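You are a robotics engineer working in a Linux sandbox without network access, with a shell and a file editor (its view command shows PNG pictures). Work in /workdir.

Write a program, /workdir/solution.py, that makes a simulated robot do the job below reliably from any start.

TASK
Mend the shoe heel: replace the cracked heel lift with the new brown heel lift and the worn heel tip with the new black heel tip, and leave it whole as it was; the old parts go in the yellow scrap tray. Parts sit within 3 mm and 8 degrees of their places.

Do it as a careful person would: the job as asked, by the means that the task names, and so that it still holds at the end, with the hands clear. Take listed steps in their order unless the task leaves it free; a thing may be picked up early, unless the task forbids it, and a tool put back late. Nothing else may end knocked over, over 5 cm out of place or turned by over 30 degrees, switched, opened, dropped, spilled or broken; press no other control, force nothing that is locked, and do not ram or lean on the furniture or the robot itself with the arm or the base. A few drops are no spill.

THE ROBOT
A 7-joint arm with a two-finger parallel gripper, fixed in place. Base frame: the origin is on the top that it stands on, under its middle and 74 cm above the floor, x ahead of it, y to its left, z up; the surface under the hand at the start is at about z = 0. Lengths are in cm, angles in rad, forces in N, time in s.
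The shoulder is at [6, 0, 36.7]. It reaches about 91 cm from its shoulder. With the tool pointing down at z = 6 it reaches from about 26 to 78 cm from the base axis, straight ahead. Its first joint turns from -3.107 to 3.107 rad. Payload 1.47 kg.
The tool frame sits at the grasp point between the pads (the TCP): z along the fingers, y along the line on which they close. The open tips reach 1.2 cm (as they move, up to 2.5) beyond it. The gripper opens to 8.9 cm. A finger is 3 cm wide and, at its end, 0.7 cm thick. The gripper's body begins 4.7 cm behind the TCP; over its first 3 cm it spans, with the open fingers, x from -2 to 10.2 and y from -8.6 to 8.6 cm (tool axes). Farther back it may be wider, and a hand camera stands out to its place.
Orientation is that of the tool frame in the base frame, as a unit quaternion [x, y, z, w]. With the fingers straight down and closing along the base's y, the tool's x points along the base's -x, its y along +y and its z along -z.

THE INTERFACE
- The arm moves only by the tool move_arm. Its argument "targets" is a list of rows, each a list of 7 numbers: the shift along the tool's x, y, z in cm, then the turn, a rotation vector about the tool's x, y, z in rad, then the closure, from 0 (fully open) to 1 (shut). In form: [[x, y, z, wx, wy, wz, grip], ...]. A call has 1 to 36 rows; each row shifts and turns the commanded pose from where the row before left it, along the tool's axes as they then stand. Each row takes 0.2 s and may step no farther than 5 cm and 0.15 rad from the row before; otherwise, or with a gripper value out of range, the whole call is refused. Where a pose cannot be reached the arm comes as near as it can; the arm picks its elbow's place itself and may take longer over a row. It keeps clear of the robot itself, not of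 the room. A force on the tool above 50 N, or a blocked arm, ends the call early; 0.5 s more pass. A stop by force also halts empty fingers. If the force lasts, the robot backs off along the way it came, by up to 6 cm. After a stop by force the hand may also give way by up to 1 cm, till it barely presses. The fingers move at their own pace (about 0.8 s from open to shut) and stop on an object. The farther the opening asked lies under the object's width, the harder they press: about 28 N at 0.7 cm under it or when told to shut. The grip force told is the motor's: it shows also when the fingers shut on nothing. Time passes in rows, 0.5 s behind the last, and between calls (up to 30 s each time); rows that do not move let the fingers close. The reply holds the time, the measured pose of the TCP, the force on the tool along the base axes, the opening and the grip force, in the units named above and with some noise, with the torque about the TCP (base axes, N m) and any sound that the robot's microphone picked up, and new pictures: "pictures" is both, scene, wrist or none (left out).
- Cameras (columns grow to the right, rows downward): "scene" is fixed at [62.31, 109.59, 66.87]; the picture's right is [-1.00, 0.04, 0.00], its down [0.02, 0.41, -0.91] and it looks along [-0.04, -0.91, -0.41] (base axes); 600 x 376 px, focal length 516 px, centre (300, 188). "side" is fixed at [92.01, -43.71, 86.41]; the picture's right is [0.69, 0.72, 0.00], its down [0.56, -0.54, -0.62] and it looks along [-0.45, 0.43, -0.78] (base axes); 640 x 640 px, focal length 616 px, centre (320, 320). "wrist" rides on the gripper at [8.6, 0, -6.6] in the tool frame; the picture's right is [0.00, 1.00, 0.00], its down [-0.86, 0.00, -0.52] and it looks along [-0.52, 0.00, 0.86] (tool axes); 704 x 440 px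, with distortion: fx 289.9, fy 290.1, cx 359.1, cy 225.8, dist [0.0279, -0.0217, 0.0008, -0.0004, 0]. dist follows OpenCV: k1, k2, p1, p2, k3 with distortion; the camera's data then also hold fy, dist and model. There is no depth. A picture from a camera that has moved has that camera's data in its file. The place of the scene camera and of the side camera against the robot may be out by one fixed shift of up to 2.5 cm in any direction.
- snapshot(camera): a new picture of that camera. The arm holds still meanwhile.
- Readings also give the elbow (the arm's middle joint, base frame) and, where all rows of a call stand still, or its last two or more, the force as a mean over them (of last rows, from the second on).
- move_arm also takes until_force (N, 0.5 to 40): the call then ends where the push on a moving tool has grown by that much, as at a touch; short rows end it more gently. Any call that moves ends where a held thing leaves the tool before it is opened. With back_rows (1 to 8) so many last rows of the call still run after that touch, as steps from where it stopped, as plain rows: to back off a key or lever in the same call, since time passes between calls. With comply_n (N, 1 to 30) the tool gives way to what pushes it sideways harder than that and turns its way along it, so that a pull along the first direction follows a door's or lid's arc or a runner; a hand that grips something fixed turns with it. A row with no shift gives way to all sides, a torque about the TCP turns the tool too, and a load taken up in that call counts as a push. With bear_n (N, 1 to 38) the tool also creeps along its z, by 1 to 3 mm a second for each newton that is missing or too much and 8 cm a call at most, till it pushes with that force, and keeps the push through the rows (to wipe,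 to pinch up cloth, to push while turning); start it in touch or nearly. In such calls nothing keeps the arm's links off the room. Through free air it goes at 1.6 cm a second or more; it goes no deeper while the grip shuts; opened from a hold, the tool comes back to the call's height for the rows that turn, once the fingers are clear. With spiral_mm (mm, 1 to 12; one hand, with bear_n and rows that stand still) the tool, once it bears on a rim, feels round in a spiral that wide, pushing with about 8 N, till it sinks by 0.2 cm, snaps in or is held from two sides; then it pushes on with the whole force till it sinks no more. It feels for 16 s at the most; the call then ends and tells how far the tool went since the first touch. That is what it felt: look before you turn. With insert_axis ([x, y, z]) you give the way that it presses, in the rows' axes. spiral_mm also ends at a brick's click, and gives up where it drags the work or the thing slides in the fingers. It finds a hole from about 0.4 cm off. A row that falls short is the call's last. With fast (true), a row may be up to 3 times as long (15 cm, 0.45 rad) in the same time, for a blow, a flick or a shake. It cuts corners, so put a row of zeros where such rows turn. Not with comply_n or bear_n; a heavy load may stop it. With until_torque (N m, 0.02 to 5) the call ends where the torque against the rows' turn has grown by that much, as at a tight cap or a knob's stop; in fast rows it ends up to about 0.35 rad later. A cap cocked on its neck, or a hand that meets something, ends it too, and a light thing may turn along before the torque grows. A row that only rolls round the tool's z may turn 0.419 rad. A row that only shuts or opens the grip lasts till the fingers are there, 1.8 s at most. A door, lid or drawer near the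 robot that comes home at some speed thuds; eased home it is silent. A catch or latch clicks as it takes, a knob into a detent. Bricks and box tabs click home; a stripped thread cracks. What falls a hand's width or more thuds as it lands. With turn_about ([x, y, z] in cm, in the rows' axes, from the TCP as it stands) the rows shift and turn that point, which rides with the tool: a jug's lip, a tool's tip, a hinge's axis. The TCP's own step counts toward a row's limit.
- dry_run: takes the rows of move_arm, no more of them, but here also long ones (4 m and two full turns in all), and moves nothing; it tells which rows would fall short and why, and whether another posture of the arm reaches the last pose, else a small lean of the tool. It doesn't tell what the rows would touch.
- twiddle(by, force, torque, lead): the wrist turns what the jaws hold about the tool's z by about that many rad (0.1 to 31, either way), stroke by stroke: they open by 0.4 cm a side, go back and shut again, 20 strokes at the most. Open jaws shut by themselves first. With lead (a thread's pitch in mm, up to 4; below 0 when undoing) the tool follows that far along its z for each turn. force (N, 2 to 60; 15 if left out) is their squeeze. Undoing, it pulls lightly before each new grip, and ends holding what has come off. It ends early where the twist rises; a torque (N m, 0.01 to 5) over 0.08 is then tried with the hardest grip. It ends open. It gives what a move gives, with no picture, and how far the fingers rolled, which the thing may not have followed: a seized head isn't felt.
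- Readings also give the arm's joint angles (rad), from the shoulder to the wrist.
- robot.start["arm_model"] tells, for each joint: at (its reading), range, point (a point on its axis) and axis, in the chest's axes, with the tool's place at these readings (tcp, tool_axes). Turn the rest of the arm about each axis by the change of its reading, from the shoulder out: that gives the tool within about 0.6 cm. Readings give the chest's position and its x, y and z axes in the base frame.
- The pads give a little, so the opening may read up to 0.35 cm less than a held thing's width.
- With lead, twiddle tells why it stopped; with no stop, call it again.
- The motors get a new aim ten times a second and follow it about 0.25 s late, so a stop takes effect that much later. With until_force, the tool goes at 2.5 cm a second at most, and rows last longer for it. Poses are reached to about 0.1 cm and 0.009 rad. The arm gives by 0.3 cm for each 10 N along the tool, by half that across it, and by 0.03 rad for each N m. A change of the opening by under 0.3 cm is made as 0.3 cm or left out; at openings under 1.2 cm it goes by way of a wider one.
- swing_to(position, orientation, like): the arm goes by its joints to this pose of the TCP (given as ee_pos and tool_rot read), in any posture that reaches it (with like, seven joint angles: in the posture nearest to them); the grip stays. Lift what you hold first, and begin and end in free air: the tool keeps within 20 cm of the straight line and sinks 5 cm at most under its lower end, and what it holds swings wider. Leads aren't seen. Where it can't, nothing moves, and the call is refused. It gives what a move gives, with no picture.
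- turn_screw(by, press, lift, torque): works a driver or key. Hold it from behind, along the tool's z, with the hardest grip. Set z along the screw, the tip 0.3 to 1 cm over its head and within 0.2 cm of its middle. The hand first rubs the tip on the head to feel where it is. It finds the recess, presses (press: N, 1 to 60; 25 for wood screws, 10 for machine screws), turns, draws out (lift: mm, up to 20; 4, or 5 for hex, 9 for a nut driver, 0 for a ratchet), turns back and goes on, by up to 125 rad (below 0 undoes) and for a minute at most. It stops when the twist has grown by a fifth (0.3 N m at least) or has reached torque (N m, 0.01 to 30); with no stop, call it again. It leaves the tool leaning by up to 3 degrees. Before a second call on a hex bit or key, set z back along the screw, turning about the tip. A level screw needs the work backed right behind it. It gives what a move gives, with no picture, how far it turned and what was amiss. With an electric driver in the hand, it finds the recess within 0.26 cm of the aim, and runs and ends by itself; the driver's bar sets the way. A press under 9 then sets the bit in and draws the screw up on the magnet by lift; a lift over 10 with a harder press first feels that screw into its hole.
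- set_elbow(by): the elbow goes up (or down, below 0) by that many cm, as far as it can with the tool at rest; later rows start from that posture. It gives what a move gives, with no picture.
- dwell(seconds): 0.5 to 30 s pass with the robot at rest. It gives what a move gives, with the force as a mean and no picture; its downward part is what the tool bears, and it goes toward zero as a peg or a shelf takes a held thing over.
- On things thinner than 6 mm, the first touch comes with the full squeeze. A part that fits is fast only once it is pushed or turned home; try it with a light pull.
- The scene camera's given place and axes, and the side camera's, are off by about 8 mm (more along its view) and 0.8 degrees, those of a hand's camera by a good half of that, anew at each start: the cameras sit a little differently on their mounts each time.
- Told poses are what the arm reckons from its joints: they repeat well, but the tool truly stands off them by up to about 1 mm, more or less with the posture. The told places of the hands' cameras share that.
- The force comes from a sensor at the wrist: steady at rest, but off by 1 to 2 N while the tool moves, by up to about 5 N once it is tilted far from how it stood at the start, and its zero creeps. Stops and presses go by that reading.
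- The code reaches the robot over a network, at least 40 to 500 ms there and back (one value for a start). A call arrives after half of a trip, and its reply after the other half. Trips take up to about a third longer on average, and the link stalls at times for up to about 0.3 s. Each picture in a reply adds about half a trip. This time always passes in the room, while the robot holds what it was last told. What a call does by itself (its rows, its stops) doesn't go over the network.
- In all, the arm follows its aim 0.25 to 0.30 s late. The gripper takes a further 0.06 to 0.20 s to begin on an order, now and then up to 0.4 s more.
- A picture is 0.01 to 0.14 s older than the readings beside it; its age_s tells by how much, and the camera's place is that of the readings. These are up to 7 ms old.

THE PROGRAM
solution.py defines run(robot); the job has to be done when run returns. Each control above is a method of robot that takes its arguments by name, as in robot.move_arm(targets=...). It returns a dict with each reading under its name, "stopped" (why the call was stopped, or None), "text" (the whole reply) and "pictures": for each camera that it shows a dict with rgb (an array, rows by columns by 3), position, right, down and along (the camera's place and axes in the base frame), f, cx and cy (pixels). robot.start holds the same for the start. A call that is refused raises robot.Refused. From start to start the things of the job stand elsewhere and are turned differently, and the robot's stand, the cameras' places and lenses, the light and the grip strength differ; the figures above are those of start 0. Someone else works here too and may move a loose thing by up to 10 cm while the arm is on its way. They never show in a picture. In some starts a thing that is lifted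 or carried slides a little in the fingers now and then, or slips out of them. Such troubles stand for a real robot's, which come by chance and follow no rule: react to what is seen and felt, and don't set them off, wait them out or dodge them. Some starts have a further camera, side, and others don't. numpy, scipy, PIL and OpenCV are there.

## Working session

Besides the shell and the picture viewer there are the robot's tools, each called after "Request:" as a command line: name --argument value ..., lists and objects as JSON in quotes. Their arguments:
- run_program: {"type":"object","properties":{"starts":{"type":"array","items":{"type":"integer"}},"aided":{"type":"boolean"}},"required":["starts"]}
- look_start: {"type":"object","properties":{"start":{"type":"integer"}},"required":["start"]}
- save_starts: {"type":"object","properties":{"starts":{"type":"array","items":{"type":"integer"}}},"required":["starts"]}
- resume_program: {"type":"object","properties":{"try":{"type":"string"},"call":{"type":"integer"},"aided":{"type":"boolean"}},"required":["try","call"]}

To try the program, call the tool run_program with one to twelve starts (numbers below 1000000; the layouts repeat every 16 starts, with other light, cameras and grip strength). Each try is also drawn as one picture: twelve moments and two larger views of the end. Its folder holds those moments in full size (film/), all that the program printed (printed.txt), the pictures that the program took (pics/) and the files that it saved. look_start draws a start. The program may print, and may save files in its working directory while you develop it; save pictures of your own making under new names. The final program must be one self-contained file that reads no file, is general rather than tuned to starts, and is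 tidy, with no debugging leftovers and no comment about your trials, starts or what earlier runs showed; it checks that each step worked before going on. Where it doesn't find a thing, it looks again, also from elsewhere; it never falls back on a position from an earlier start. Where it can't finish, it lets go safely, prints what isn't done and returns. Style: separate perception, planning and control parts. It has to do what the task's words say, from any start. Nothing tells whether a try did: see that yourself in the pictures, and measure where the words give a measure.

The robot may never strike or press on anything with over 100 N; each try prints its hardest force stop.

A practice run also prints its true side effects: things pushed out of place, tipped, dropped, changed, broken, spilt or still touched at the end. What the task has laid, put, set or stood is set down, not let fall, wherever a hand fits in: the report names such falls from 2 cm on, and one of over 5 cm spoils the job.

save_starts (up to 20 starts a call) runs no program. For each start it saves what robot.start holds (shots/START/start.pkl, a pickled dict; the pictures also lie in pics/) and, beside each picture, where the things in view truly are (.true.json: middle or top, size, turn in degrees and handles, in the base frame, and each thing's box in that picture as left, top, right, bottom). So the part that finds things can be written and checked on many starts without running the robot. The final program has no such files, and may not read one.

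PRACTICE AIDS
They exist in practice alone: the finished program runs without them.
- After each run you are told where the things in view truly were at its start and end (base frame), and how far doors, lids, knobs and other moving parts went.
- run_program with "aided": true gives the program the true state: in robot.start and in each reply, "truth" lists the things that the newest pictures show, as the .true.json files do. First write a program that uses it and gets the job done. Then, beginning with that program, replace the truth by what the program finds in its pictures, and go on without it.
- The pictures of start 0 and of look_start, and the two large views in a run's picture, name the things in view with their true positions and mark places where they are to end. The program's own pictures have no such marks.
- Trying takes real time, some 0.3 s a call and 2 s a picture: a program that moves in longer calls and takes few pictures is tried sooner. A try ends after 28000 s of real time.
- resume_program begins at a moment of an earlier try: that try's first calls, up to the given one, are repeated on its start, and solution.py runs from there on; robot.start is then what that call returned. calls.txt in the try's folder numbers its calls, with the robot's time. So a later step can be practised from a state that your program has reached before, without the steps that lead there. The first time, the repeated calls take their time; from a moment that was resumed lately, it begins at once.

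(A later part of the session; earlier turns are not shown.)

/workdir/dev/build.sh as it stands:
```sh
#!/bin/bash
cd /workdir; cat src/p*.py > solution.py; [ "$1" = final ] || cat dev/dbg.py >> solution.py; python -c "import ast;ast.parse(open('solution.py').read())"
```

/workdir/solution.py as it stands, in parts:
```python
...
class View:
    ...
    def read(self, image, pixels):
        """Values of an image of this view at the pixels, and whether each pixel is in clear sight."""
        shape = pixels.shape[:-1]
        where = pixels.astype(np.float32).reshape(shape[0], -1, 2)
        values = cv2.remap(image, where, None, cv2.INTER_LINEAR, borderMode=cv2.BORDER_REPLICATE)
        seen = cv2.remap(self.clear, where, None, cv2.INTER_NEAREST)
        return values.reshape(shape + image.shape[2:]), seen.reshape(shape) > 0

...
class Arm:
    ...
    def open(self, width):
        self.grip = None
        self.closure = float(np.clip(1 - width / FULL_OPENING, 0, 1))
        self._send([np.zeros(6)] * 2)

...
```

```bash
cd /workdir; cat src/p7_job.py
```

```text
# ==================================================================================================
# The job
# ==================================================================================================

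# Where to try for the pins, along the heel.
PIN_SEARCH = (0.0, 0.15, -0.15, 0.6, -0.6)
# Where to look for a lost part, in the heel's axes.
TABLE_SEARCH = ((-8, -8), (8, -4), (24, -4), (24, 14), (8, 12), (-8, 10), (-24, 8), (-24, -6), (4, -22), (4, 28))


class Repair:
    """What is known of the table, and the steps of the repair."""

    def __init__(self, robot):
        self.robot = robot
        self.arm = Arm(robot)
        self.table = None               # colour of the table top
        self.table_top = None
        self.tray = self.heel = None    # level poses
        self.top = HEEL_TOP
        self.on_heel = {CRACKED, CREAM, WORN}
        self.loose = {}                 # part: where it was last seen

    def steps(self):
        return [("find the shoe and the tray", self.get_bearings),
                ("put the worn heel tip in the tray", lambda: self.transfer(WORN, self.scrap)),
                ("lay the cream heel lift aside", lambda: self.transfer(CREAM, self.park)),
                ("put the cracked heel lift in the tray", lambda: self.transfer(CRACKED, self.scrap)),
                ("fit the brown heel lift", lambda: self.transfer(BROWN, self.seat)),
                ("put the cream heel lift back", lambda: self.transfer(CREAM, self.seat)),
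                ("fit the black heel tip and press it home", self.fit_tip),
                ("check the heel and the tray", self.inspect)]

    # ---- Getting to know the table ---------------------------------------------------------------

    def get_bearings(self):
        views = next((views for views in self.surveys() if self.measure_heel(views)), None)
        if views is None:
            raise Stuck("the shoe and the tray are not to be seen")
        self.arm.board = find_board(views, self.heel)
        views = [self.mask(view) for view in views]
        self.table_top = TableTop(views, self.table, self.tray)
        self.loose = find_parts(views, self.table, self.heel, self.tray, (self.tray + self.heel)[:2] / 2, 32.0)

    def views_of(self, centre):
        views = []
        self.arm.rise(SURVEY_HEIGHT)
        for hand in survey_poses(centre):
            self.arm.travel(hand)
            views.append(self.arm.look())
        return views

    def surveys(self):
        """Looks wherever the first pictures point and then all round. Yields the views each time
        that they show the tray and the shoe."""
        pictures = self.robot.start["pictures"]
        hints = [tray_hints(View(pictures[name])) for name in ("side", "wrist", "scene") if name in pictures]
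        self.arm.open(FULL_OPENING)
        for centre in [hint[0] for hint in hints if hint] + [50 * heading(a) for a in (0.0, -0.7, -1.4, 0.7, 1.4)]:
            views = self.views_of(centre)
            self.table = table_colour(views, centre)
            self.tray = find_tray(views, self.table, centre, 25.0)
            if self.tray is None:
                continue
            if apart(self.tray, centre) > 10:
                views += self.views_of(self.tray)
            self.heel = find_shoe(views, self.table, self.tray, 30.0)
            if self.heel is not None:
                yield views

    def measure_heel(self, survey):
        """Fixes the heel's pose, and the hand camera's true place with it, from views all round and
        a touch. False if these do not agree."""
        arm, views, sightings = self.arm, [], []
        arm.board = find_board(survey, self.heel)
        arm.travel(within_reach(Hand(at_height(self.heel, SURVEY_HEIGHT - 5), self.heel[2] + np.pi)))
        for turn, back, height in ((0.0, 0.0, 23.0), (1.3, 1.0, 18.5), (-1.3, 1.0, 18.5), (0.0, -3.0, 20.0),
                                   (0.0, 0.7, 18.0), (0.7, 0.0, 21.0), (-0.7, 0.0, 21.0), (0.0, -1.0, 26.0)):
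            yaw = self.heel[2] + np.pi + turn
            arm.move(within_reach(Hand(at_height(self.heel, height) + back * heading(yaw), yaw)))
            view = arm.look()
            sighting = find_heel_tip(view, self.heel)
            if sighting is not None:
                views.append(view)
                sightings.append(sighting)
                self.heel = self.heel + wrap(sighting.pose - self.heel) / 2
            if len(views) == 5:
                break
        if len(views) < 3:
            return False
        self.heel = calibrate(views, sightings, self.top).pose
        felt = self.feel_heel()
        if felt is None:
            return False
        fit = calibrate(views, sightings, felt)
        self.heel, self.top = fit.pose, felt
        return fit.support > 0.6

    def feel_heel(self):
        return self.arm.touch(at_height(self.heel, self.top), self.heel[2] + np.pi)

    def seat_of(self, part):
        return level_fit(self.heel, self.top - THICKNESS * (part.level + 1))

    def mask(self, view):
        """Marks what the shoe, the leaflet and a held part hide in a view."""
        arm = self.arm
        hide_shoe(view, self.heel)
        ahead = arm.board[(arm.board - view.origin) @ view.camera()[1][:, 2] > 3.0]
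        if len(ahead):
            view.hide(ahead)
        if arm.grip:
            outline = 1.1 * arm.grip.part.outline
            view.hide(arm.held.carry(np.r_[outline, outline + THICKNESS * UP]))
        return view

    def obstacles(self, besides):
        return np.concatenate([with_margin(shoe_points(self.heel), 0.2), with_margin(tray_points(self.tray), 0.4),
                               with_margin(self.arm.board, 1.5)]
                              + [with_margin(part_points(part, fit), 0.2)
                                 for part, fit in self.loose.items() if part is not besides])

    def tray_contents(self):
        return {part: fit for part, fit in self.loose.items() if in_tray(fit.foot, self.tray)}

    # ---- Looking again ---------------------------------------------------------------------------

    def look_at(self, point, height, turn=0.0):
        hand = viewing_pose(point, height, turn, self.heel, self.arm.board)
        hand.lean = self.arm.hand.lean if self.arm.grip else 0.0
        self.arm.travel(within_reach(hand))
        return self.mask(self.arm.look())

    def note_parts(self, view, point, half):
        """Notes the loose parts that a view shows near a point, and tells which they are. What was
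        laid in the tray is not taken for another part."""
        held = self.arm.grip.part if self.arm.grip else None
        scrap = self.tray_contents()
        seen = {part: fit for part, fit in find_parts([view], self.table, self.heel, self.tray, point, half).items()
                if part not in self.on_heel and part is not held
                and all(other is part or apart(fit.foot, lying.foot) > 2.0 for other, lying in scrap.items())}
        self.loose.update(seen)
        return set(seen)

    def sees(self, part, point, height, turn=0.0):
        return part in self.note_parts(self.look_at(point, height, turn), point, 0.6 * height)

    def locate(self, part):
        """Finds a loose part: where it was last seen, then from higher up, then all over the table."""
        self.arm.rise()
        self.arm.open(FULL_OPENING)
        last = self.loose.pop(part, None)
        looks = [(place([x, y, 0.0], self.heel), 30.0, turn) for turn in (0.0, 1.5) for x, y in TABLE_SEARCH]
        if last is not None:
            if self.sees(part, last.foot, TRAVEL_HEIGHT):
                return self.loose[part]
            looks = [(last.foot, 28.0, 1.5), (last.foot, 28.0, -1.5)] + looks
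        for point, height, turn in looks:
            if self.sees(part, point, height, turn):
                self.sees(part, self.loose[part].foot, TRAVEL_HEIGHT)
                return self.loose[part]
        raise Stuck(f"the {part.name} is not to be found")

    def look_in_tray(self):
        """Finds the tray anew, from other sides too if need be, and tells which parts it shows."""
        for height, turn in ((TRAVEL_HEIGHT + 3, 0.0), (30.0, 1.2), (SURVEY_HEIGHT, -1.2), (SURVEY_HEIGHT, 2.4)):
            view = self.look_at(self.tray, height, turn)
            pose = find_tray([view], self.table, self.tray, 14.0)
            if pose is not None:
                pose[2] = self.tray[2] + wrap(2 * (pose[2] - self.tray[2])) / 2
                if apart(pose, self.tray) > 1.5:
                    for part, fit in self.tray_contents().items():
                        self.loose[part] = Fit(place(unplace(fit.foot, self.tray), pose),
                                               about_z(pose[2] - self.tray[2]) @ fit.axes)
                self.tray = pose
                return self.note_parts(view, pose, 10.0) & set(self.tray_contents())
        raise Stuck("the tray is not to be found")

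    def shows_on_heel(self, part):
        """Whether the top of the heel is the part, lying in its place."""
        for turn in (0.0, 1.0, -1.0):
            self.arm.travel(Hand(at_height(self.heel, TRAVEL_HEIGHT), self.heel[2] + np.pi + turn))
            fit = find_near(self.arm.look(), part, self.seat_of(part), False)
            if fit.support > 0.62 and apart(fit.foot, self.heel) < 0.3 and abs(wrap(fit.pose[2] - self.heel[2])) < 0.12:
                return True
        return False

    # ---- Taking hold -----------------------------------------------------------------------------

    def transfer(self, part, deliver):
        """Takes a part from wherever it is and delivers it; starts over if that does not work out.
        A part that sits badly on the heel is laid on the table, to be gripped true again."""
        to_heel = deliver == self.seat
        for _ in range(8):
            try:
                if to_heel and part in self.on_heel:
                    if self.take_off(part):
                        self.park(part)
                elif (self.take_off(part) if part in self.on_heel else self.pick_up(part, to_heel)) and deliver(part):
                    return
            except Dropped:
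                print(f"The {part.name} slipped out of the fingers.")
                last = self.arm.held
                self.arm.open(part.width + 1.4)
                self.loose[part] = level_fit(last.pose, 0.0)
                if apart(last.foot, self.heel) < 2.5:
                    self.on_heel.add(part)
        raise Stuck(f"the {part.name} could not be brought to its place")

    def take_off(self, part):
        """Draws the top part of the heel off its pins. False if it is not there or does not come."""
        arm, seat = self.arm, self.seat_of(part)
        hand = square_grasp(part, seat)
        arm.rise()
        arm.open(part.width + 2.2)
        if not arm.travel(hand):
            return False
        arm.shut()
        if arm.opening < part.width - 0.8:
            self.on_heel.remove(part)
        else:
            arm.hold(Grip.of(part, seat, arm.tcp, arm.axes))
            if arm.strain(1, 44.0, "pop"):
                self.on_heel.remove(part)
                arm.move(hand.raised_to(self.top + 3.2), step=0.4)
                arm.rise()
                return True
            arm.move(hand, step=0.3)
        arm.open(part.width + 2.2)
        return False

    def pick_up(self, part, want_square):
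        """Picks up a loose part. One that cannot be gripped as needed is first slid or lifted to
        where it can. False if that does not work out."""
        failures = 0
        for _ in range(10):
            fit = self.locate(part)
            hand, square = plan_grasp(part, fit, self.obstacles(part), want_square, may_lean=failures < 2)
            if hand is None or failures == 3:
                self.drag(part, fit)
                failures = min(failures, 2)
            elif not self.pinch(part, fit, hand):
                failures += 1
            elif square or not want_square:
                return True
            else:
                self.park(part)
                failures = 0
        return False

    def drag(self, part, fit):
        """Slides a part a little way under the shut fingertips."""
        arm = self.arm
        hand, stroke = plan_drag(part, fit, self.obstacles(part), self.table_top)
        if hand is None:
            raise Stuck(f"the hand does not fit in where the {part.name} lies")
        arm.shut()
        if arm.travel(hand.backed(1.0)) and arm.lower(1.4, guard=3.0):
            arm.shift(-0.2 * UP)
            arm.shift(stroke, step=0.4, guard=12.0)
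            self.loose[part] = Fit(fit.foot + 0.7 * stroke, fit.axes)
        arm.rise()

    def pinch(self, part, fit, hand):
        """Closes the fingers on a loose part and lifts it. False if it is not there as planned."""
        arm = self.arm
        arm.open(hand.opening)
        if not arm.travel(hand.backed(3.0)):
            return False
        again = find_near(arm.look(), part, fit, part.has_holes)
        turned = wrap(again.pose[2] - fit.pose[2])
        if not convincing(part, again) or apart(again.foot, fit.foot) > 0.8 or abs(turned) > 0.2:
            return False
        hand = Hand(hand.tcp + again.foot - fit.foot, hand.yaw + turned, hand.lean, hand.opening)
        if not arm.move(hand.backed(0.3), step=0.4, guard=5.0) or not arm.lower(1.2, guard=3.0):
            return False
        floor = arm.hand.tip_height(arm.opening)
        if abs(floor - fit.foot[2]) > 0.4:
            return False
        arm.shift((floor + TIP_GAP - arm.hand.tip_height(hand.opening - 1.1)) * UP)
        arm.shut()
        if not part.width - 0.8 < arm.opening < hand.opening - 0.3:
            arm.open(hand.opening)
            return False
        arm.hold(Grip.of(part, level_fit(again.pose, floor), arm.tcp, arm.axes))
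        del self.loose[part]
        arm.move(arm.hand.backed(2.0), step=0.5)
        arm.rise()
        return True

    # ---- Putting down ----------------------------------------------------------------------------

    def let_go(self):
        """Opens the fingers round a part that rests on something, and draws them away."""
        self.arm.open(self.arm.opening + 1.2)
        self.arm.move(self.arm.hand.backed(2.0), step=0.5)
        self.arm.rise()

    def set_down(self, hand, floor):
        """Lowers the held part until it rests, and lets go. False if something is in the way."""
        arm = self.arm
        if not (arm.travel(hand.backed(1.5)) and arm.lower(2.3, guard=3.0) and arm.held.foot[2] < floor + 0.75):
            arm.rise()
            return False
        self.loose[arm.grip.part] = level_fit(arm.held.pose, floor)
        self.let_go()
        return True

    def park(self, part):
        """Lays the held part on bare table."""
        arm, tried = self.arm, []
        for _ in range(4):
            obstacles = np.concatenate([self.obstacles(part)] + tried)
            hand = plan_parking(arm.grip, arm.hand, self.table_top, obstacles, self.heel)
            if hand is None:
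                break
            if self.set_down(hand, 0.0):
                return True
            tried.append(with_margin(part_points(part, arm.grip.fit(hand.tcp, hand.axes)), 0.2))
        raise Stuck(f"there is no free place for the {part.name}")

    def scrap(self, part):
        """Lays the held part in the tray. False if it is not there afterwards."""
        arm = self.arm
        for _ in range(3):
            self.look_in_tray()
            hand = plan_scrapping(arm.grip, arm.hand, self.tray, self.obstacles(part), self.tray_contents().values())
            if hand is not None and self.set_down(hand, TRAY_FLOOR):
                before = self.tray
                return part in self.look_in_tray() or apart(before, self.tray) < 1.5
        self.park(part)
        return False

    def touch_down(self, along, across):
        """Lowers the held part over a point of the heel until it touches, and tells the tool's height."""
        arm = self.arm
        hand = arm.grip.hand_for([*place([along, across, 0.0], self.heel)[:2], self.heel[2]], self.top + 0.3)
        arm.rise(hand.tcp[2])
        if arm.move(hand, step=0.5, guard=8.0):
            arm.lower(self.top - self.seat_of(arm.grip.part).foot[2] + 0.8, guard=8.0)
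        return arm.tcp[2]

    def seat(self, part):
        """Lowers the held part over the pins and lets go. It is on them once it sinks well below where
        it rests on their ends. False if it does not lie in its place then."""
        arm = self.arm
        depth = max(self.top - PIN_COVER - self.seat_of(part).foot[2] - 0.6, 0.22)
        for along in PIN_SEARCH:
            if not arm.travel(arm.grip.hand_for(self.heel, self.top + 3.4)):
                break
            arm.hold(Grip.of(part, find_held(arm.look(), part, arm.held), arm.tcp, arm.axes))
            sunk = self.touch_down(0.0, 0.8) - depth
            if self.touch_down(along, 0.0) < sunk or arm.feel_round() and arm.tcp[2] < sunk:
                self.on_heel.add(part)
                self.let_go()
                return self.shows_on_heel(part)
        self.park(part)
        return False

    def fit_tip(self):
        for _ in range(3):
            self.transfer(BLACK, self.seat)
            if self.press_home():
                return
        raise Stuck("the new tip does not snap home")

    def press_home(self):
        """Presses on the tip with the shut fingers. True if it snaps in or is as low as the old one."""
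        arm = self.arm
        snapped = self.feel_heel() is not None and arm.strain(-1, 43.0, "snap")
        arm.rise(self.top + 4.0)
        height = self.feel_heel()
        arm.rise()
        return height is not None and height < self.top + (0.15 if snapped else 0.07)

    def inspect(self):
        self.arm.open(FULL_OPENING)
        if not self.shows_on_heel(BLACK):
            raise Stuck("the new tip does not sit square on the heel")
        for part in {WORN, CRACKED} - self.look_in_tray():
            if not in_tray(self.locate(part).foot, self.tray):
                self.transfer(part, self.scrap)

    def withdraw(self):
        """Lays down whatever is still held, and takes the hand clear."""
        arm = self.arm
        with suppress(Stuck, Dropped, self.robot.Refused):
            if arm.grip:
                self.park(arm.grip.part)
        with suppress(Dropped, self.robot.Refused):
            if arm.grip and self.table_top.inside(arm.tcp) > 3.0 and arm.lower(arm.tcp[2], guard=3.0):
                self.let_go()
        with suppress(Dropped, self.robot.Refused):
            arm.rise(SURVEY_HEIGHT - 6)


def run(robot):
    repair = Repair(robot)
    steps = repair.steps()
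    try:
        while steps:
            steps[0][1]()
            steps.pop(0)
        print("The heel is mended.")
    except (Stuck, robot.Refused) as trouble:
        print(f"Stopped: {trouble}. Not done: {'; '.join(name for name, _ in steps)}.")
    repair.withdraw()
```

```bash
cd /workdir; sed -i 's/- 0.6, 0.22)/- 0.6, 0.25)/' src/p7_job.py; grep -n "0.6, 0.25" src/p7_job.py; dev/build.sh final; wc -l solution.py; python -m pyflakes solution.py 2>&1 | head; python - <<'E'
import re,ast
s=open('/workdir/solution.py').read()
t=ast.parse(s)
names=set()
for n in ast.walk(t):
    if isinstance(n,(ast.FunctionDef,ast.ClassDef)): names.add(n.name)
for n in t.body:
    if isinstance(n,ast.Assign):
        for x in n.targets:
            if isinstance(x,ast.Name): names.add(x.id)
for n in sorted(names):
    if len(re.findall(r'\b'+n+r'\b',s))<2: print('unused',n)
print(max(len(l) for l in s.splitlines()))
L=s.splitlines()
for i,l in enumerate(L):
    if re.match(r'(def|class|@data|# ====)',l) and i>2 and not (L[i-1]=='' and L[i-2]=='') and not L[i-1].startswith(('#','@')): print('spacing',i,l)
E
grep -n "truth\|open(.*['\"]\|pickle\|print" solution.py; cp solution.py dev/final023.py
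```

```text
348:        depth = max(self.top - PIN_COVER - self.seat_of(part).foot[2] - 0.6, 0.25)
1563 solution.py
python3.13: No module named pyflakes
120
spacing 18 # ==================================================================================================
spacing 155 class View:
spacing 697 # ==================================================================================================
spacing 976 class Dropped(Exception):
1358:                print(f"The {part.name} slipped out of the fingers.")
1560:        print("The heel is mended.")
1562:        print(f"Stopped: {trouble}. Not done: {'; '.join(name for name, _ in steps)}.")
```

Request:
run_program --starts '[100,101,102,103,104,105,106,107,108,109,110,111]' --aided false

```text
start 100: the program ran to its end; ended at 438 s after 193 calls; force stops 0; side effects: none; picture: runs/023_start100/film.png
truly, at the start (base frame, cm): beige heel lift middle [67.8, -1.3, 10.1], turned 135.0 degrees; brown heel lift middle [61.6, 13.3, 0.5], turned 98.0 degrees; cream heel lift middle [67.8, -1.3, 11.9], turned 135.0 degrees; black heel tip middle [52.3, 23.2, 0.5], turned 94.0 degrees; cracked heel lift middle [67.8, -1.3, 11.0], turned 135.0 degrees; worn heel tip middle [67.8, -1.4, 12.8], turned 135.0 degrees; heel scrap top [51.0, 1.0, 0.4], turned 119.0 degrees; yellow scrap tray middle [51.0, 1.0, 1.3], turned 119.0 degrees; leaflet middle [42.4, -24.5, 13.3], turned 127.0 degrees
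truly, at the end (base frame, cm): beige heel lift middle [67.8, -1.4, 10.1], turned 135.0 degrees; brown heel lift middle [67.9, -1.4, 11.0], turned 135.0 degrees; cream heel lift middle [67.8, -1.3, 11.9], turned 135.0 degrees; black heel tip middle [67.8, -1.4, 12.8], turned 134.0 degrees; cracked heel lift middle [48.1, -0.9, 0.9], turned -135.0 degrees; worn heel tip middle [54.3, 2.7, 0.9], turned -15.0 degrees; heel scrap top [51.0, 1.0, 0.4], turned 119.0 degrees; yellow scrap tray middle [51.0, 1.0, 1.3], turned 119.0 degrees; leaflet middle [42.4, -24.5, 13.3], turned 127.0 degrees
The heel is mended.

start 101: the program ran to its end; ended at 480 s after 214 calls; force stops 0; side effects: none; picture: runs/023_start101/film.png
truly, at the start (base frame, cm): beige heel lift middle [64.3, -4.9, 10.1], turned 135.0 degrees; brown heel lift middle [59.8, 10.3, 0.5], turned -12.0 degrees; cream heel lift middle [64.3, -4.9, 11.9], turned 135.0 degrees; black heel tip middle [68.6, 1.9, 0.5], turned 6.0 degrees; cracked heel lift middle [64.3, -4.9, 11.0], turned 135.0 degrees; worn heel tip middle [64.3, -4.9, 12.8], turned 135.0 degrees; heel scrap top [50.6, -2.4, 0.4], turned 139.0 degrees; yellow scrap tray middle [50.6, -2.4, 1.3], turned 139.0 degrees
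truly, at the end (base frame, cm): beige heel lift middle [64.3, -4.9, 10.1], turned 135.0 degrees; brown heel lift middle [64.3, -4.9, 11.0], turned 135.0 degrees; cream heel lift middle [64.3, -5.0, 11.9], turned 135.0 degrees; black heel tip middle [64.3, -4.9, 12.8], turned 135.0 degrees; cracked heel lift middle [48.6, -5.4, 0.9], turned 35.0 degrees; worn heel tip middle [53.1, 0.0, 0.9], turned 20.0 degrees; heel scrap top [50.6, -2.4, 0.4], turned 139.0 degrees; yellow scrap tray middle [50.6, -2.4, 1.3], turned 139.0 degrees; leaflet middle [38.9, -32.2, 13.3], turned 118.0 degrees
The heel is mended.

start 102: the program ran to its end; ended at 496 s after 204 calls; force stops 0; side effects: none; picture: runs/023_start102/film.png
truly, at the start (base frame, cm): beige heel lift middle [57.2, -12.0, 10.1], turned 135.0 degrees; brown heel lift middle [61.0, -3.0, 0.5], turned 153.0 degrees; cream heel lift middle [57.2, -12.0, 11.9], turned 135.0 degrees; black heel tip middle [51.1, 7.1, 0.5], turned -13.0 degrees; cracked heel lift middle [57.2, -12.0, 11.0], turned 135.0 degrees; worn heel tip middle [57.2, -12.0, 12.8], turned 135.0 degrees; heel scrap top [39.7, -6.0, 0.4], turned 150.0 degrees; yellow scrap tray middle [39.7, -6.0, 1.3], turned 150.0 degrees
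truly, at the end (base frame, cm): beige heel lift middle [57.2, -12.0, 10.1], turned 135.0 degrees; brown heel lift middle [57.3, -12.0, 11.0], turned 135.0 degrees; cream heel lift middle [57.2, -12.0, 11.9], turned 136.0 degrees; black heel tip middle [57.2, -12.0, 12.8], turned 135.0 degrees; cracked heel lift middle [41.7, -3.0, 0.9], turned -105.0 degrees; worn heel tip middle [38.0, -9.2, 0.9], turned -75.0 degrees; heel scrap top [39.7, -6.0, 0.4], turned 150.0 degrees; yellow scrap tray middle [39.7, -6.0, 1.3], turned 150.0 degrees; leaflet middle [30.4, -41.4, 13.3], turned 119.0 degrees
The heel is mended.

start 103: the program ran to its end; ended at 508 s after 213 calls; force stops 0; side effects: none; picture: runs/023_start103/film.png
truly, at the start (base frame, cm): beige heel lift middle [46.6, -36.7, 10.1], turned 135.0 degrees; brown heel lift middle [56.8, -35.3, 0.5], turned -81.0 degrees; cream heel lift middle [46.6, -36.7, 11.9], turned 135.0 degrees; black heel tip middle [30.3, -20.4, 0.5], turned 107.0 degrees; cracked heel lift middle [46.6, -36.7, 11.0], turned 135.0 degrees; worn heel tip middle [46.6, -36.7, 12.8], turned 135.0 degrees; heel scrap top [35.1, -36.1, 0.4], turned 152.0 degrees; yellow scrap tray middle [35.1, -36.1, 1.3], turned 152.0 degrees; leaflet middle [24.8, -64.7, 13.3], turned 120.0 degrees
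truly, at the end (base frame, cm): beige heel lift middle [46.6, -36.7, 10.1], turned 133.0 degrees; brown heel lift middle [46.6, -36.8, 11.0], turned 136.0 degrees; cream heel lift middle [46.7, -36.7, 11.9], turned 135.0 degrees; black heel tip middle [46.6, -36.7, 12.8], turned 134.0 degrees; cracked heel lift middle [33.7, -39.1, 0.9], turned 47.0 degrees; worn heel tip middle [37.2, -32.8, 0.9], turned 16.0 degrees; heel scrap top [35.1, -36.2, 0.4], turned 152.0 degrees; yellow scrap tray middle [35.1, -36.2, 1.3], turned 152.0 degrees; leaflet middle [24.8, -64.7, 13.3], turned 120.0 degrees
The heel is mended.

start 104: the program ran to its end; ended at 468 s after 200 calls; force stops 0; side effects: none; picture: runs/023_start104/film.png
truly, at the start (base frame, cm): beige heel lift middle [42.0, -43.9, 10.1], turned 90.0 degrees; brown heel lift middle [48.7, -40.6, 0.5], turned -62.0 degrees; cream heel lift middle [42.0, -43.9, 11.9], turned 90.0 degrees; black heel tip middle [50.2, -29.1, 0.5], turned -48.0 degrees; cracked heel lift middle [42.0, -43.9, 11.0], turned 90.0 degrees; worn heel tip middle [42.0, -43.9, 12.8], turned 90.0 degrees; heel scrap top [29.1, -29.4, 0.4], turned 92.0 degrees; yellow scrap tray middle [29.1, -29.4, 1.3], turned 92.0 degrees; leaflet middle [0.5, -39.2, 13.3], turned 74.0 degrees
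truly, at the end (base frame, cm): beige heel lift middle [42.0, -43.9, 10.1], turned 90.0 degrees; brown heel lift middle [42.0, -43.9, 11.0], turned 90.0 degrees; cream heel lift middle [42.1, -43.9, 11.9], turned 90.0 degrees; black heel tip middle [42.0, -43.9, 12.8], turned 90.0 degrees; cracked heel lift middle [25.7, -30.1, 0.9], turned -12.0 degrees; worn heel tip middle [32.9, -29.7, 0.9], turned -27.0 degrees; heel scrap top [29.1, -29.4, 0.4], turned 92.0 degrees; yellow scrap tray middle [29.1, -29.4, 1.3], turned 92.0 degrees; leaflet middle [0.5, -39.2, 13.3], turned 74.0 degrees
The heel is mended.

start 105: the program ran to its end; ended at 495 s after 232 calls; force stops 0; side effects: none; picture: runs/023_start105/film.png
truly, at the start (base frame, cm): beige heel lift middle [57.2, -12.0, 10.1], turned 135.0 degrees; brown heel lift middle [57.1, -1.1, 0.5], turned 165.0 degrees; cream heel lift middle [57.2, -12.0, 11.9], turned 135.0 degrees; black heel tip middle [45.3, 10.8, 0.5], turned -1.0 degrees; cracked heel lift middle [57.2, -12.0, 11.0], turned 135.0 degrees; worn heel tip middle [57.2, -12.0, 12.8], turned 135.0 degrees; heel scrap top [41.2, -8.6, 0.4], turned 147.0 degrees; leaflet middle [35.6, -38.2, 13.3], turned 141.0 degrees; yellow scrap tray middle [41.2, -8.6, 1.3], turned 147.0 degrees
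truly, at the end (base frame, cm): beige heel lift middle [57.2, -12.0, 10.1], turned 135.0 degrees; brown heel lift middle [57.2, -12.0, 11.0], turned 134.0 degrees; cream heel lift middle [57.3, -11.9, 11.9], turned 135.0 degrees; black heel tip middle [57.2, -12.0, 12.8], turned 135.0 degrees; cracked heel lift middle [39.7, -11.6, 0.9], turned 42.0 degrees; worn heel tip middle [43.6, -5.6, 0.9], turned 12.0 degrees; heel scrap top [41.2, -8.6, 0.4], turned 147.0 degrees; yellow scrap tray middle [41.2, -8.6, 1.3], turned 147.0 degrees; leaflet middle [35.6, -38.2, 13.3], turned 141.0 degrees
The cream heel lift slipped out of the fingers.
The heel is mended.

start 106: the program ran to its end; ended at 422 s after 186 calls; force stops 0; side effects: none; picture: runs/023_start106/film.png
truly, at the start (base frame, cm): beige heel lift middle [53.7, -8.4, 10.1], turned 135.0 degrees; brown heel lift middle [53.4, 2.6, 0.5], turned 29.0 degrees; cream heel lift middle [53.7, -8.4, 11.9], turned 135.0 degrees; black heel tip middle [40.7, 13.0, 0.5], turned 1.0 degrees; cracked heel lift middle [53.7, -8.4, 11.0], turned 135.0 degrees; worn heel tip middle [53.7, -8.4, 12.8], turned 135.0 degrees; heel scrap top [37.1, -5.7, 0.4], turned 109.0 degrees
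truly, at the end (base frame, cm): beige heel lift middle [53.7, -8.5, 10.1], turned 135.0 degrees; brown heel lift middle [53.7, -8.5, 11.0], turned 136.0 degrees; cream heel lift middle [53.7, -8.3, 11.9], turned 135.0 degrees; black heel tip middle [53.7, -8.4, 12.8], turned 135.0 degrees; cracked heel lift middle [34.1, -6.7, 0.9], turned 19.0 degrees; worn heel tip middle [41.1, -4.2, 0.9], turned 19.0 degrees; heel scrap top [37.1, -5.7, 0.4], turned 109.0 degrees; yellow scrap tray middle [37.1, -5.7, 1.3], turned 109.0 degrees; leaflet middle [29.8, -36.4, 13.3], turned 150.0 degrees
The heel is mended.

start 107: the program ran to its end; ended at 499 s after 205 calls; force stops 0; side effects: none; picture: runs/023_start107/film.png
truly, at the start (base frame, cm): beige heel lift middle [67.8, -1.3, 10.1], turned 135.0 degrees; brown heel lift middle [66.5, 11.7, 0.5], turned 52.0 degrees; cream heel lift middle [67.8, -1.3, 11.9], turned 135.0 degrees; black heel tip middle [44.5, 17.0, 0.5], turned 27.0 degrees; cracked heel lift middle [67.8, -1.3, 11.0], turned 135.0 degrees; worn heel tip middle [67.8, -1.4, 12.8], turned 135.0 degrees; heel scrap top [47.6, 3.1, 0.4], turned 135.0 degrees; leaflet middle [55.1, -32.4, 13.3], turned 141.0 degrees
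truly, at the end (base frame, cm): beige heel lift middle [67.9, -1.3, 10.1], turned 135.0 degrees; brown heel lift middle [67.9, -1.4, 11.0], turned 135.0 degrees; cream heel lift middle [67.9, -1.3, 11.9], turned 135.0 degrees; black heel tip middle [67.8, -1.4, 12.8], turned 135.0 degrees; cracked heel lift middle [45.8, 0.3, 0.9], turned 30.0 degrees; worn heel tip middle [51.5, 5.8, 0.9], turned 30.0 degrees; heel scrap top [47.6, 3.1, 0.4], turned 135.0 degrees; yellow scrap tray middle [47.6, 3.1, 1.3], turned 135.0 degrees; leaflet middle [55.1, -32.4, 13.3], turned 141.0 degrees
The heel is mended.

start 108: the program ran to its end; ended at 419 s after 186 calls; force stops 0; side effects: none; picture: runs/023_start108/film.png
truly, at the start (base frame, cm): beige heel lift middle [71.3, -4.9, 10.1], turned 135.0 degrees; brown heel lift middle [59.5, 17.5, 0.5], turned -77.0 degrees; cream heel lift middle [71.4, -4.9, 11.9], turned 135.0 degrees; black heel tip middle [63.6, -18.9, 0.5], turned 114.0 degrees; cracked heel lift middle [71.3, -4.9, 11.0], turned 135.0 degrees; worn heel tip middle [71.4, -4.9, 12.8], turned 135.0 degrees; heel scrap top [53.7, 0.8, 0.4], turned 147.0 degrees; leaflet middle [36.4, -23.0, 13.3], turned 124.0 degrees
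truly, at the end (base frame, cm): beige heel lift middle [71.4, -4.9, 10.1], turned 135.0 degrees; brown heel lift middle [71.4, -4.9, 11.0], turned 135.0 degrees; cream heel lift middle [71.4, -5.0, 11.9], turned 134.0 degrees; black heel tip middle [71.4, -4.9, 12.8], turned 135.0 degrees; cracked heel lift middle [52.0, -2.4, 0.9], turned 42.0 degrees; worn heel tip middle [56.1, 3.6, 0.9], turned 27.0 degrees; heel scrap top [53.7, 0.8, 0.4], turned 147.0 degrees; yellow scrap tray middle [53.7, 0.8, 1.3], turned 147.0 degrees; leaflet middle [36.4, -23.0, 13.3], turned 124.0 degrees
The heel is mended.

start 109: the program ran to its end; ended at 420 s after 207 calls; force stops 0; side effects: none; picture: runs/023_start109/film.png
truly, at the start (base frame, cm): beige heel lift middle [64.3, -4.9, 10.1], turned 135.0 degrees; brown heel lift middle [40.7, 7.1, 0.5], turned 109.0 degrees; cream heel lift middle [64.3, -4.9, 11.9], turned 135.0 degrees; black heel tip middle [60.5, 4.4, 0.5], turned 115.0 degrees; cracked heel lift middle [64.3, -4.9, 11.0], turned 135.0 degrees; worn heel tip middle [64.3, -4.9, 12.8], turned 135.0 degrees; heel scrap top [49.4, -7.2, 0.4], turned 119.0 degrees; yellow scrap tray middle [49.4, -7.2, 1.3], turned 119.0 degrees; leaflet middle [40.7, -36.0, 13.3], turned 151.0 degrees
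truly, at the end (base frame, cm): beige heel lift middle [64.3, -4.8, 10.1], turned 136.0 degrees; brown heel lift middle [64.3, -4.9, 11.0], turned 138.0 degrees; cream heel lift middle [64.3, -4.9, 11.9], turned 135.0 degrees; black heel tip middle [64.3, -4.9, 12.8], turned 135.0 degrees; cracked heel lift middle [46.4, -8.6, 0.9], turned 13.0 degrees; worn heel tip middle [52.7, -5.1, 0.9], turned 13.0 degrees; heel scrap top [49.4, -7.2, 0.4], turned 119.0 degrees; yellow scrap tray middle [49.4, -7.2, 1.3], turned 119.0 degrees; leaflet middle [40.7, -36.0, 13.3], turned 151.0 degrees
The heel is mended.

start 110: the program ran to its end; ended at 451 s after 210 calls; force stops 0; side effects: none; picture: runs/023_start110/film.png
truly, at the start (base frame, cm): beige heel lift middle [67.8, -1.3, 10.1], turned 135.0 degrees; brown heel lift middle [77.8, 3.5, 0.5], turned -120.0 degrees; cream heel lift middle [67.8, -1.3, 11.9], turned 135.0 degrees; black heel tip middle [45.5, 19.7, 0.5], turned 69.0 degrees; cracked heel lift middle [67.8, -1.3, 11.0], turned 135.0 degrees; worn heel tip middle [67.8, -1.4, 12.8], turned 135.0 degrees; heel scrap top [56.5, -0.8, 0.4], turned 172.0 degrees; leaflet middle [41.3, -23.3, 13.3], turned 123.0 degrees
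truly, at the end (base frame, cm): beige heel lift middle [67.8, -1.4, 10.1], turned 135.0 degrees; brown heel lift middle [67.9, -1.4, 11.0], turned 135.0 degrees; cream heel lift middle [67.8, -1.4, 11.9], turned 135.0 degrees; black heel tip middle [67.8, -1.4, 12.8], turned 135.0 degrees; cracked heel lift middle [57.5, 2.5, 0.9], turned -84.0 degrees; worn heel tip middle [56.3, -4.6, 0.9], turned -54.0 degrees; heel scrap top [56.5, -0.8, 0.4], turned 172.0 degrees; yellow scrap tray middle [56.5, -0.8, 1.3], turned 172.0 degrees; leaflet middle [41.3, -23.3, 13.3], turned 123.0 degrees
The heel is mended.

start 111: the program ran to its end; ended at 493 s after 223 calls; force stops 0; side effects: none; picture: runs/023_start111/film.png
truly, at the start (base frame, cm): beige heel lift middle [58.9, 17.0, 10.1], turned 180.0 degrees; brown heel lift middle [71.8, 24.7, 0.5], turned 91.0 degrees; cream heel lift middle [58.9, 17.0, 11.9], turned 180.0 degrees; black heel tip middle [52.6, 25.1, 0.5], turned -6.0 degrees; cracked heel lift middle [58.9, 17.0, 11.0], turned 180.0 degrees; worn heel tip middle [58.9, 17.0, 12.8], turned 180.0 degrees; heel scrap top [42.8, 7.8, 0.4], turned 161.0 degrees; yellow scrap tray middle [42.8, 7.8, 1.3], turned 161.0 degrees; leaflet middle [67.7, -21.5, 13.3], turned -178.0 degrees
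truly, at the end (base frame, cm): beige heel lift middle [58.9, 16.9, 10.1], turned 180.0 degrees; brown heel lift middle [58.9, 16.9, 11.0], turned -180.0 degrees; cream heel lift middle [58.9, 17.0, 11.9], turned 180.0 degrees; black heel tip middle [58.9, 17.0, 12.8], turned 180.0 degrees; cracked heel lift middle [42.0, 4.6, 0.9], turned 55.0 degrees; worn heel tip middle [44.2, 11.7, 0.9], turned 41.0 degrees; heel scrap top [42.8, 7.8, 0.4], turned 161.0 degrees; yellow scrap tray middle [42.8, 7.8, 1.3], turned 161.0 degrees; leaflet middle [67.7, -21.5, 13.3], turned -178.0 degrees
The heel is mended.
```

```bash
cd /workdir; cmp solution.py dev/final023.py && echo same; ls runs | tail -14; cat runs/023_start105/printed.txt; grep -n -i "left the tool\|thud\|slip" runs/023_start*/calls.txt | head -20; head -5 runs/023_start105/calls.txt
```

```text
same
022_start78
022_start85
023_start100
023_start101
023_start102
023_start103
023_start104
023_start105
023_start106
023_start107
023_start108
023_start109
023_start110
023_start111
The cream heel lift slipped out of the fingers.
The heel is mended.
1 1.1 s move_arm
2 2.3 s move_arm
3 5.5 s move_arm
4 5.8 s snapshot
5 7.8 s move_arm
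```

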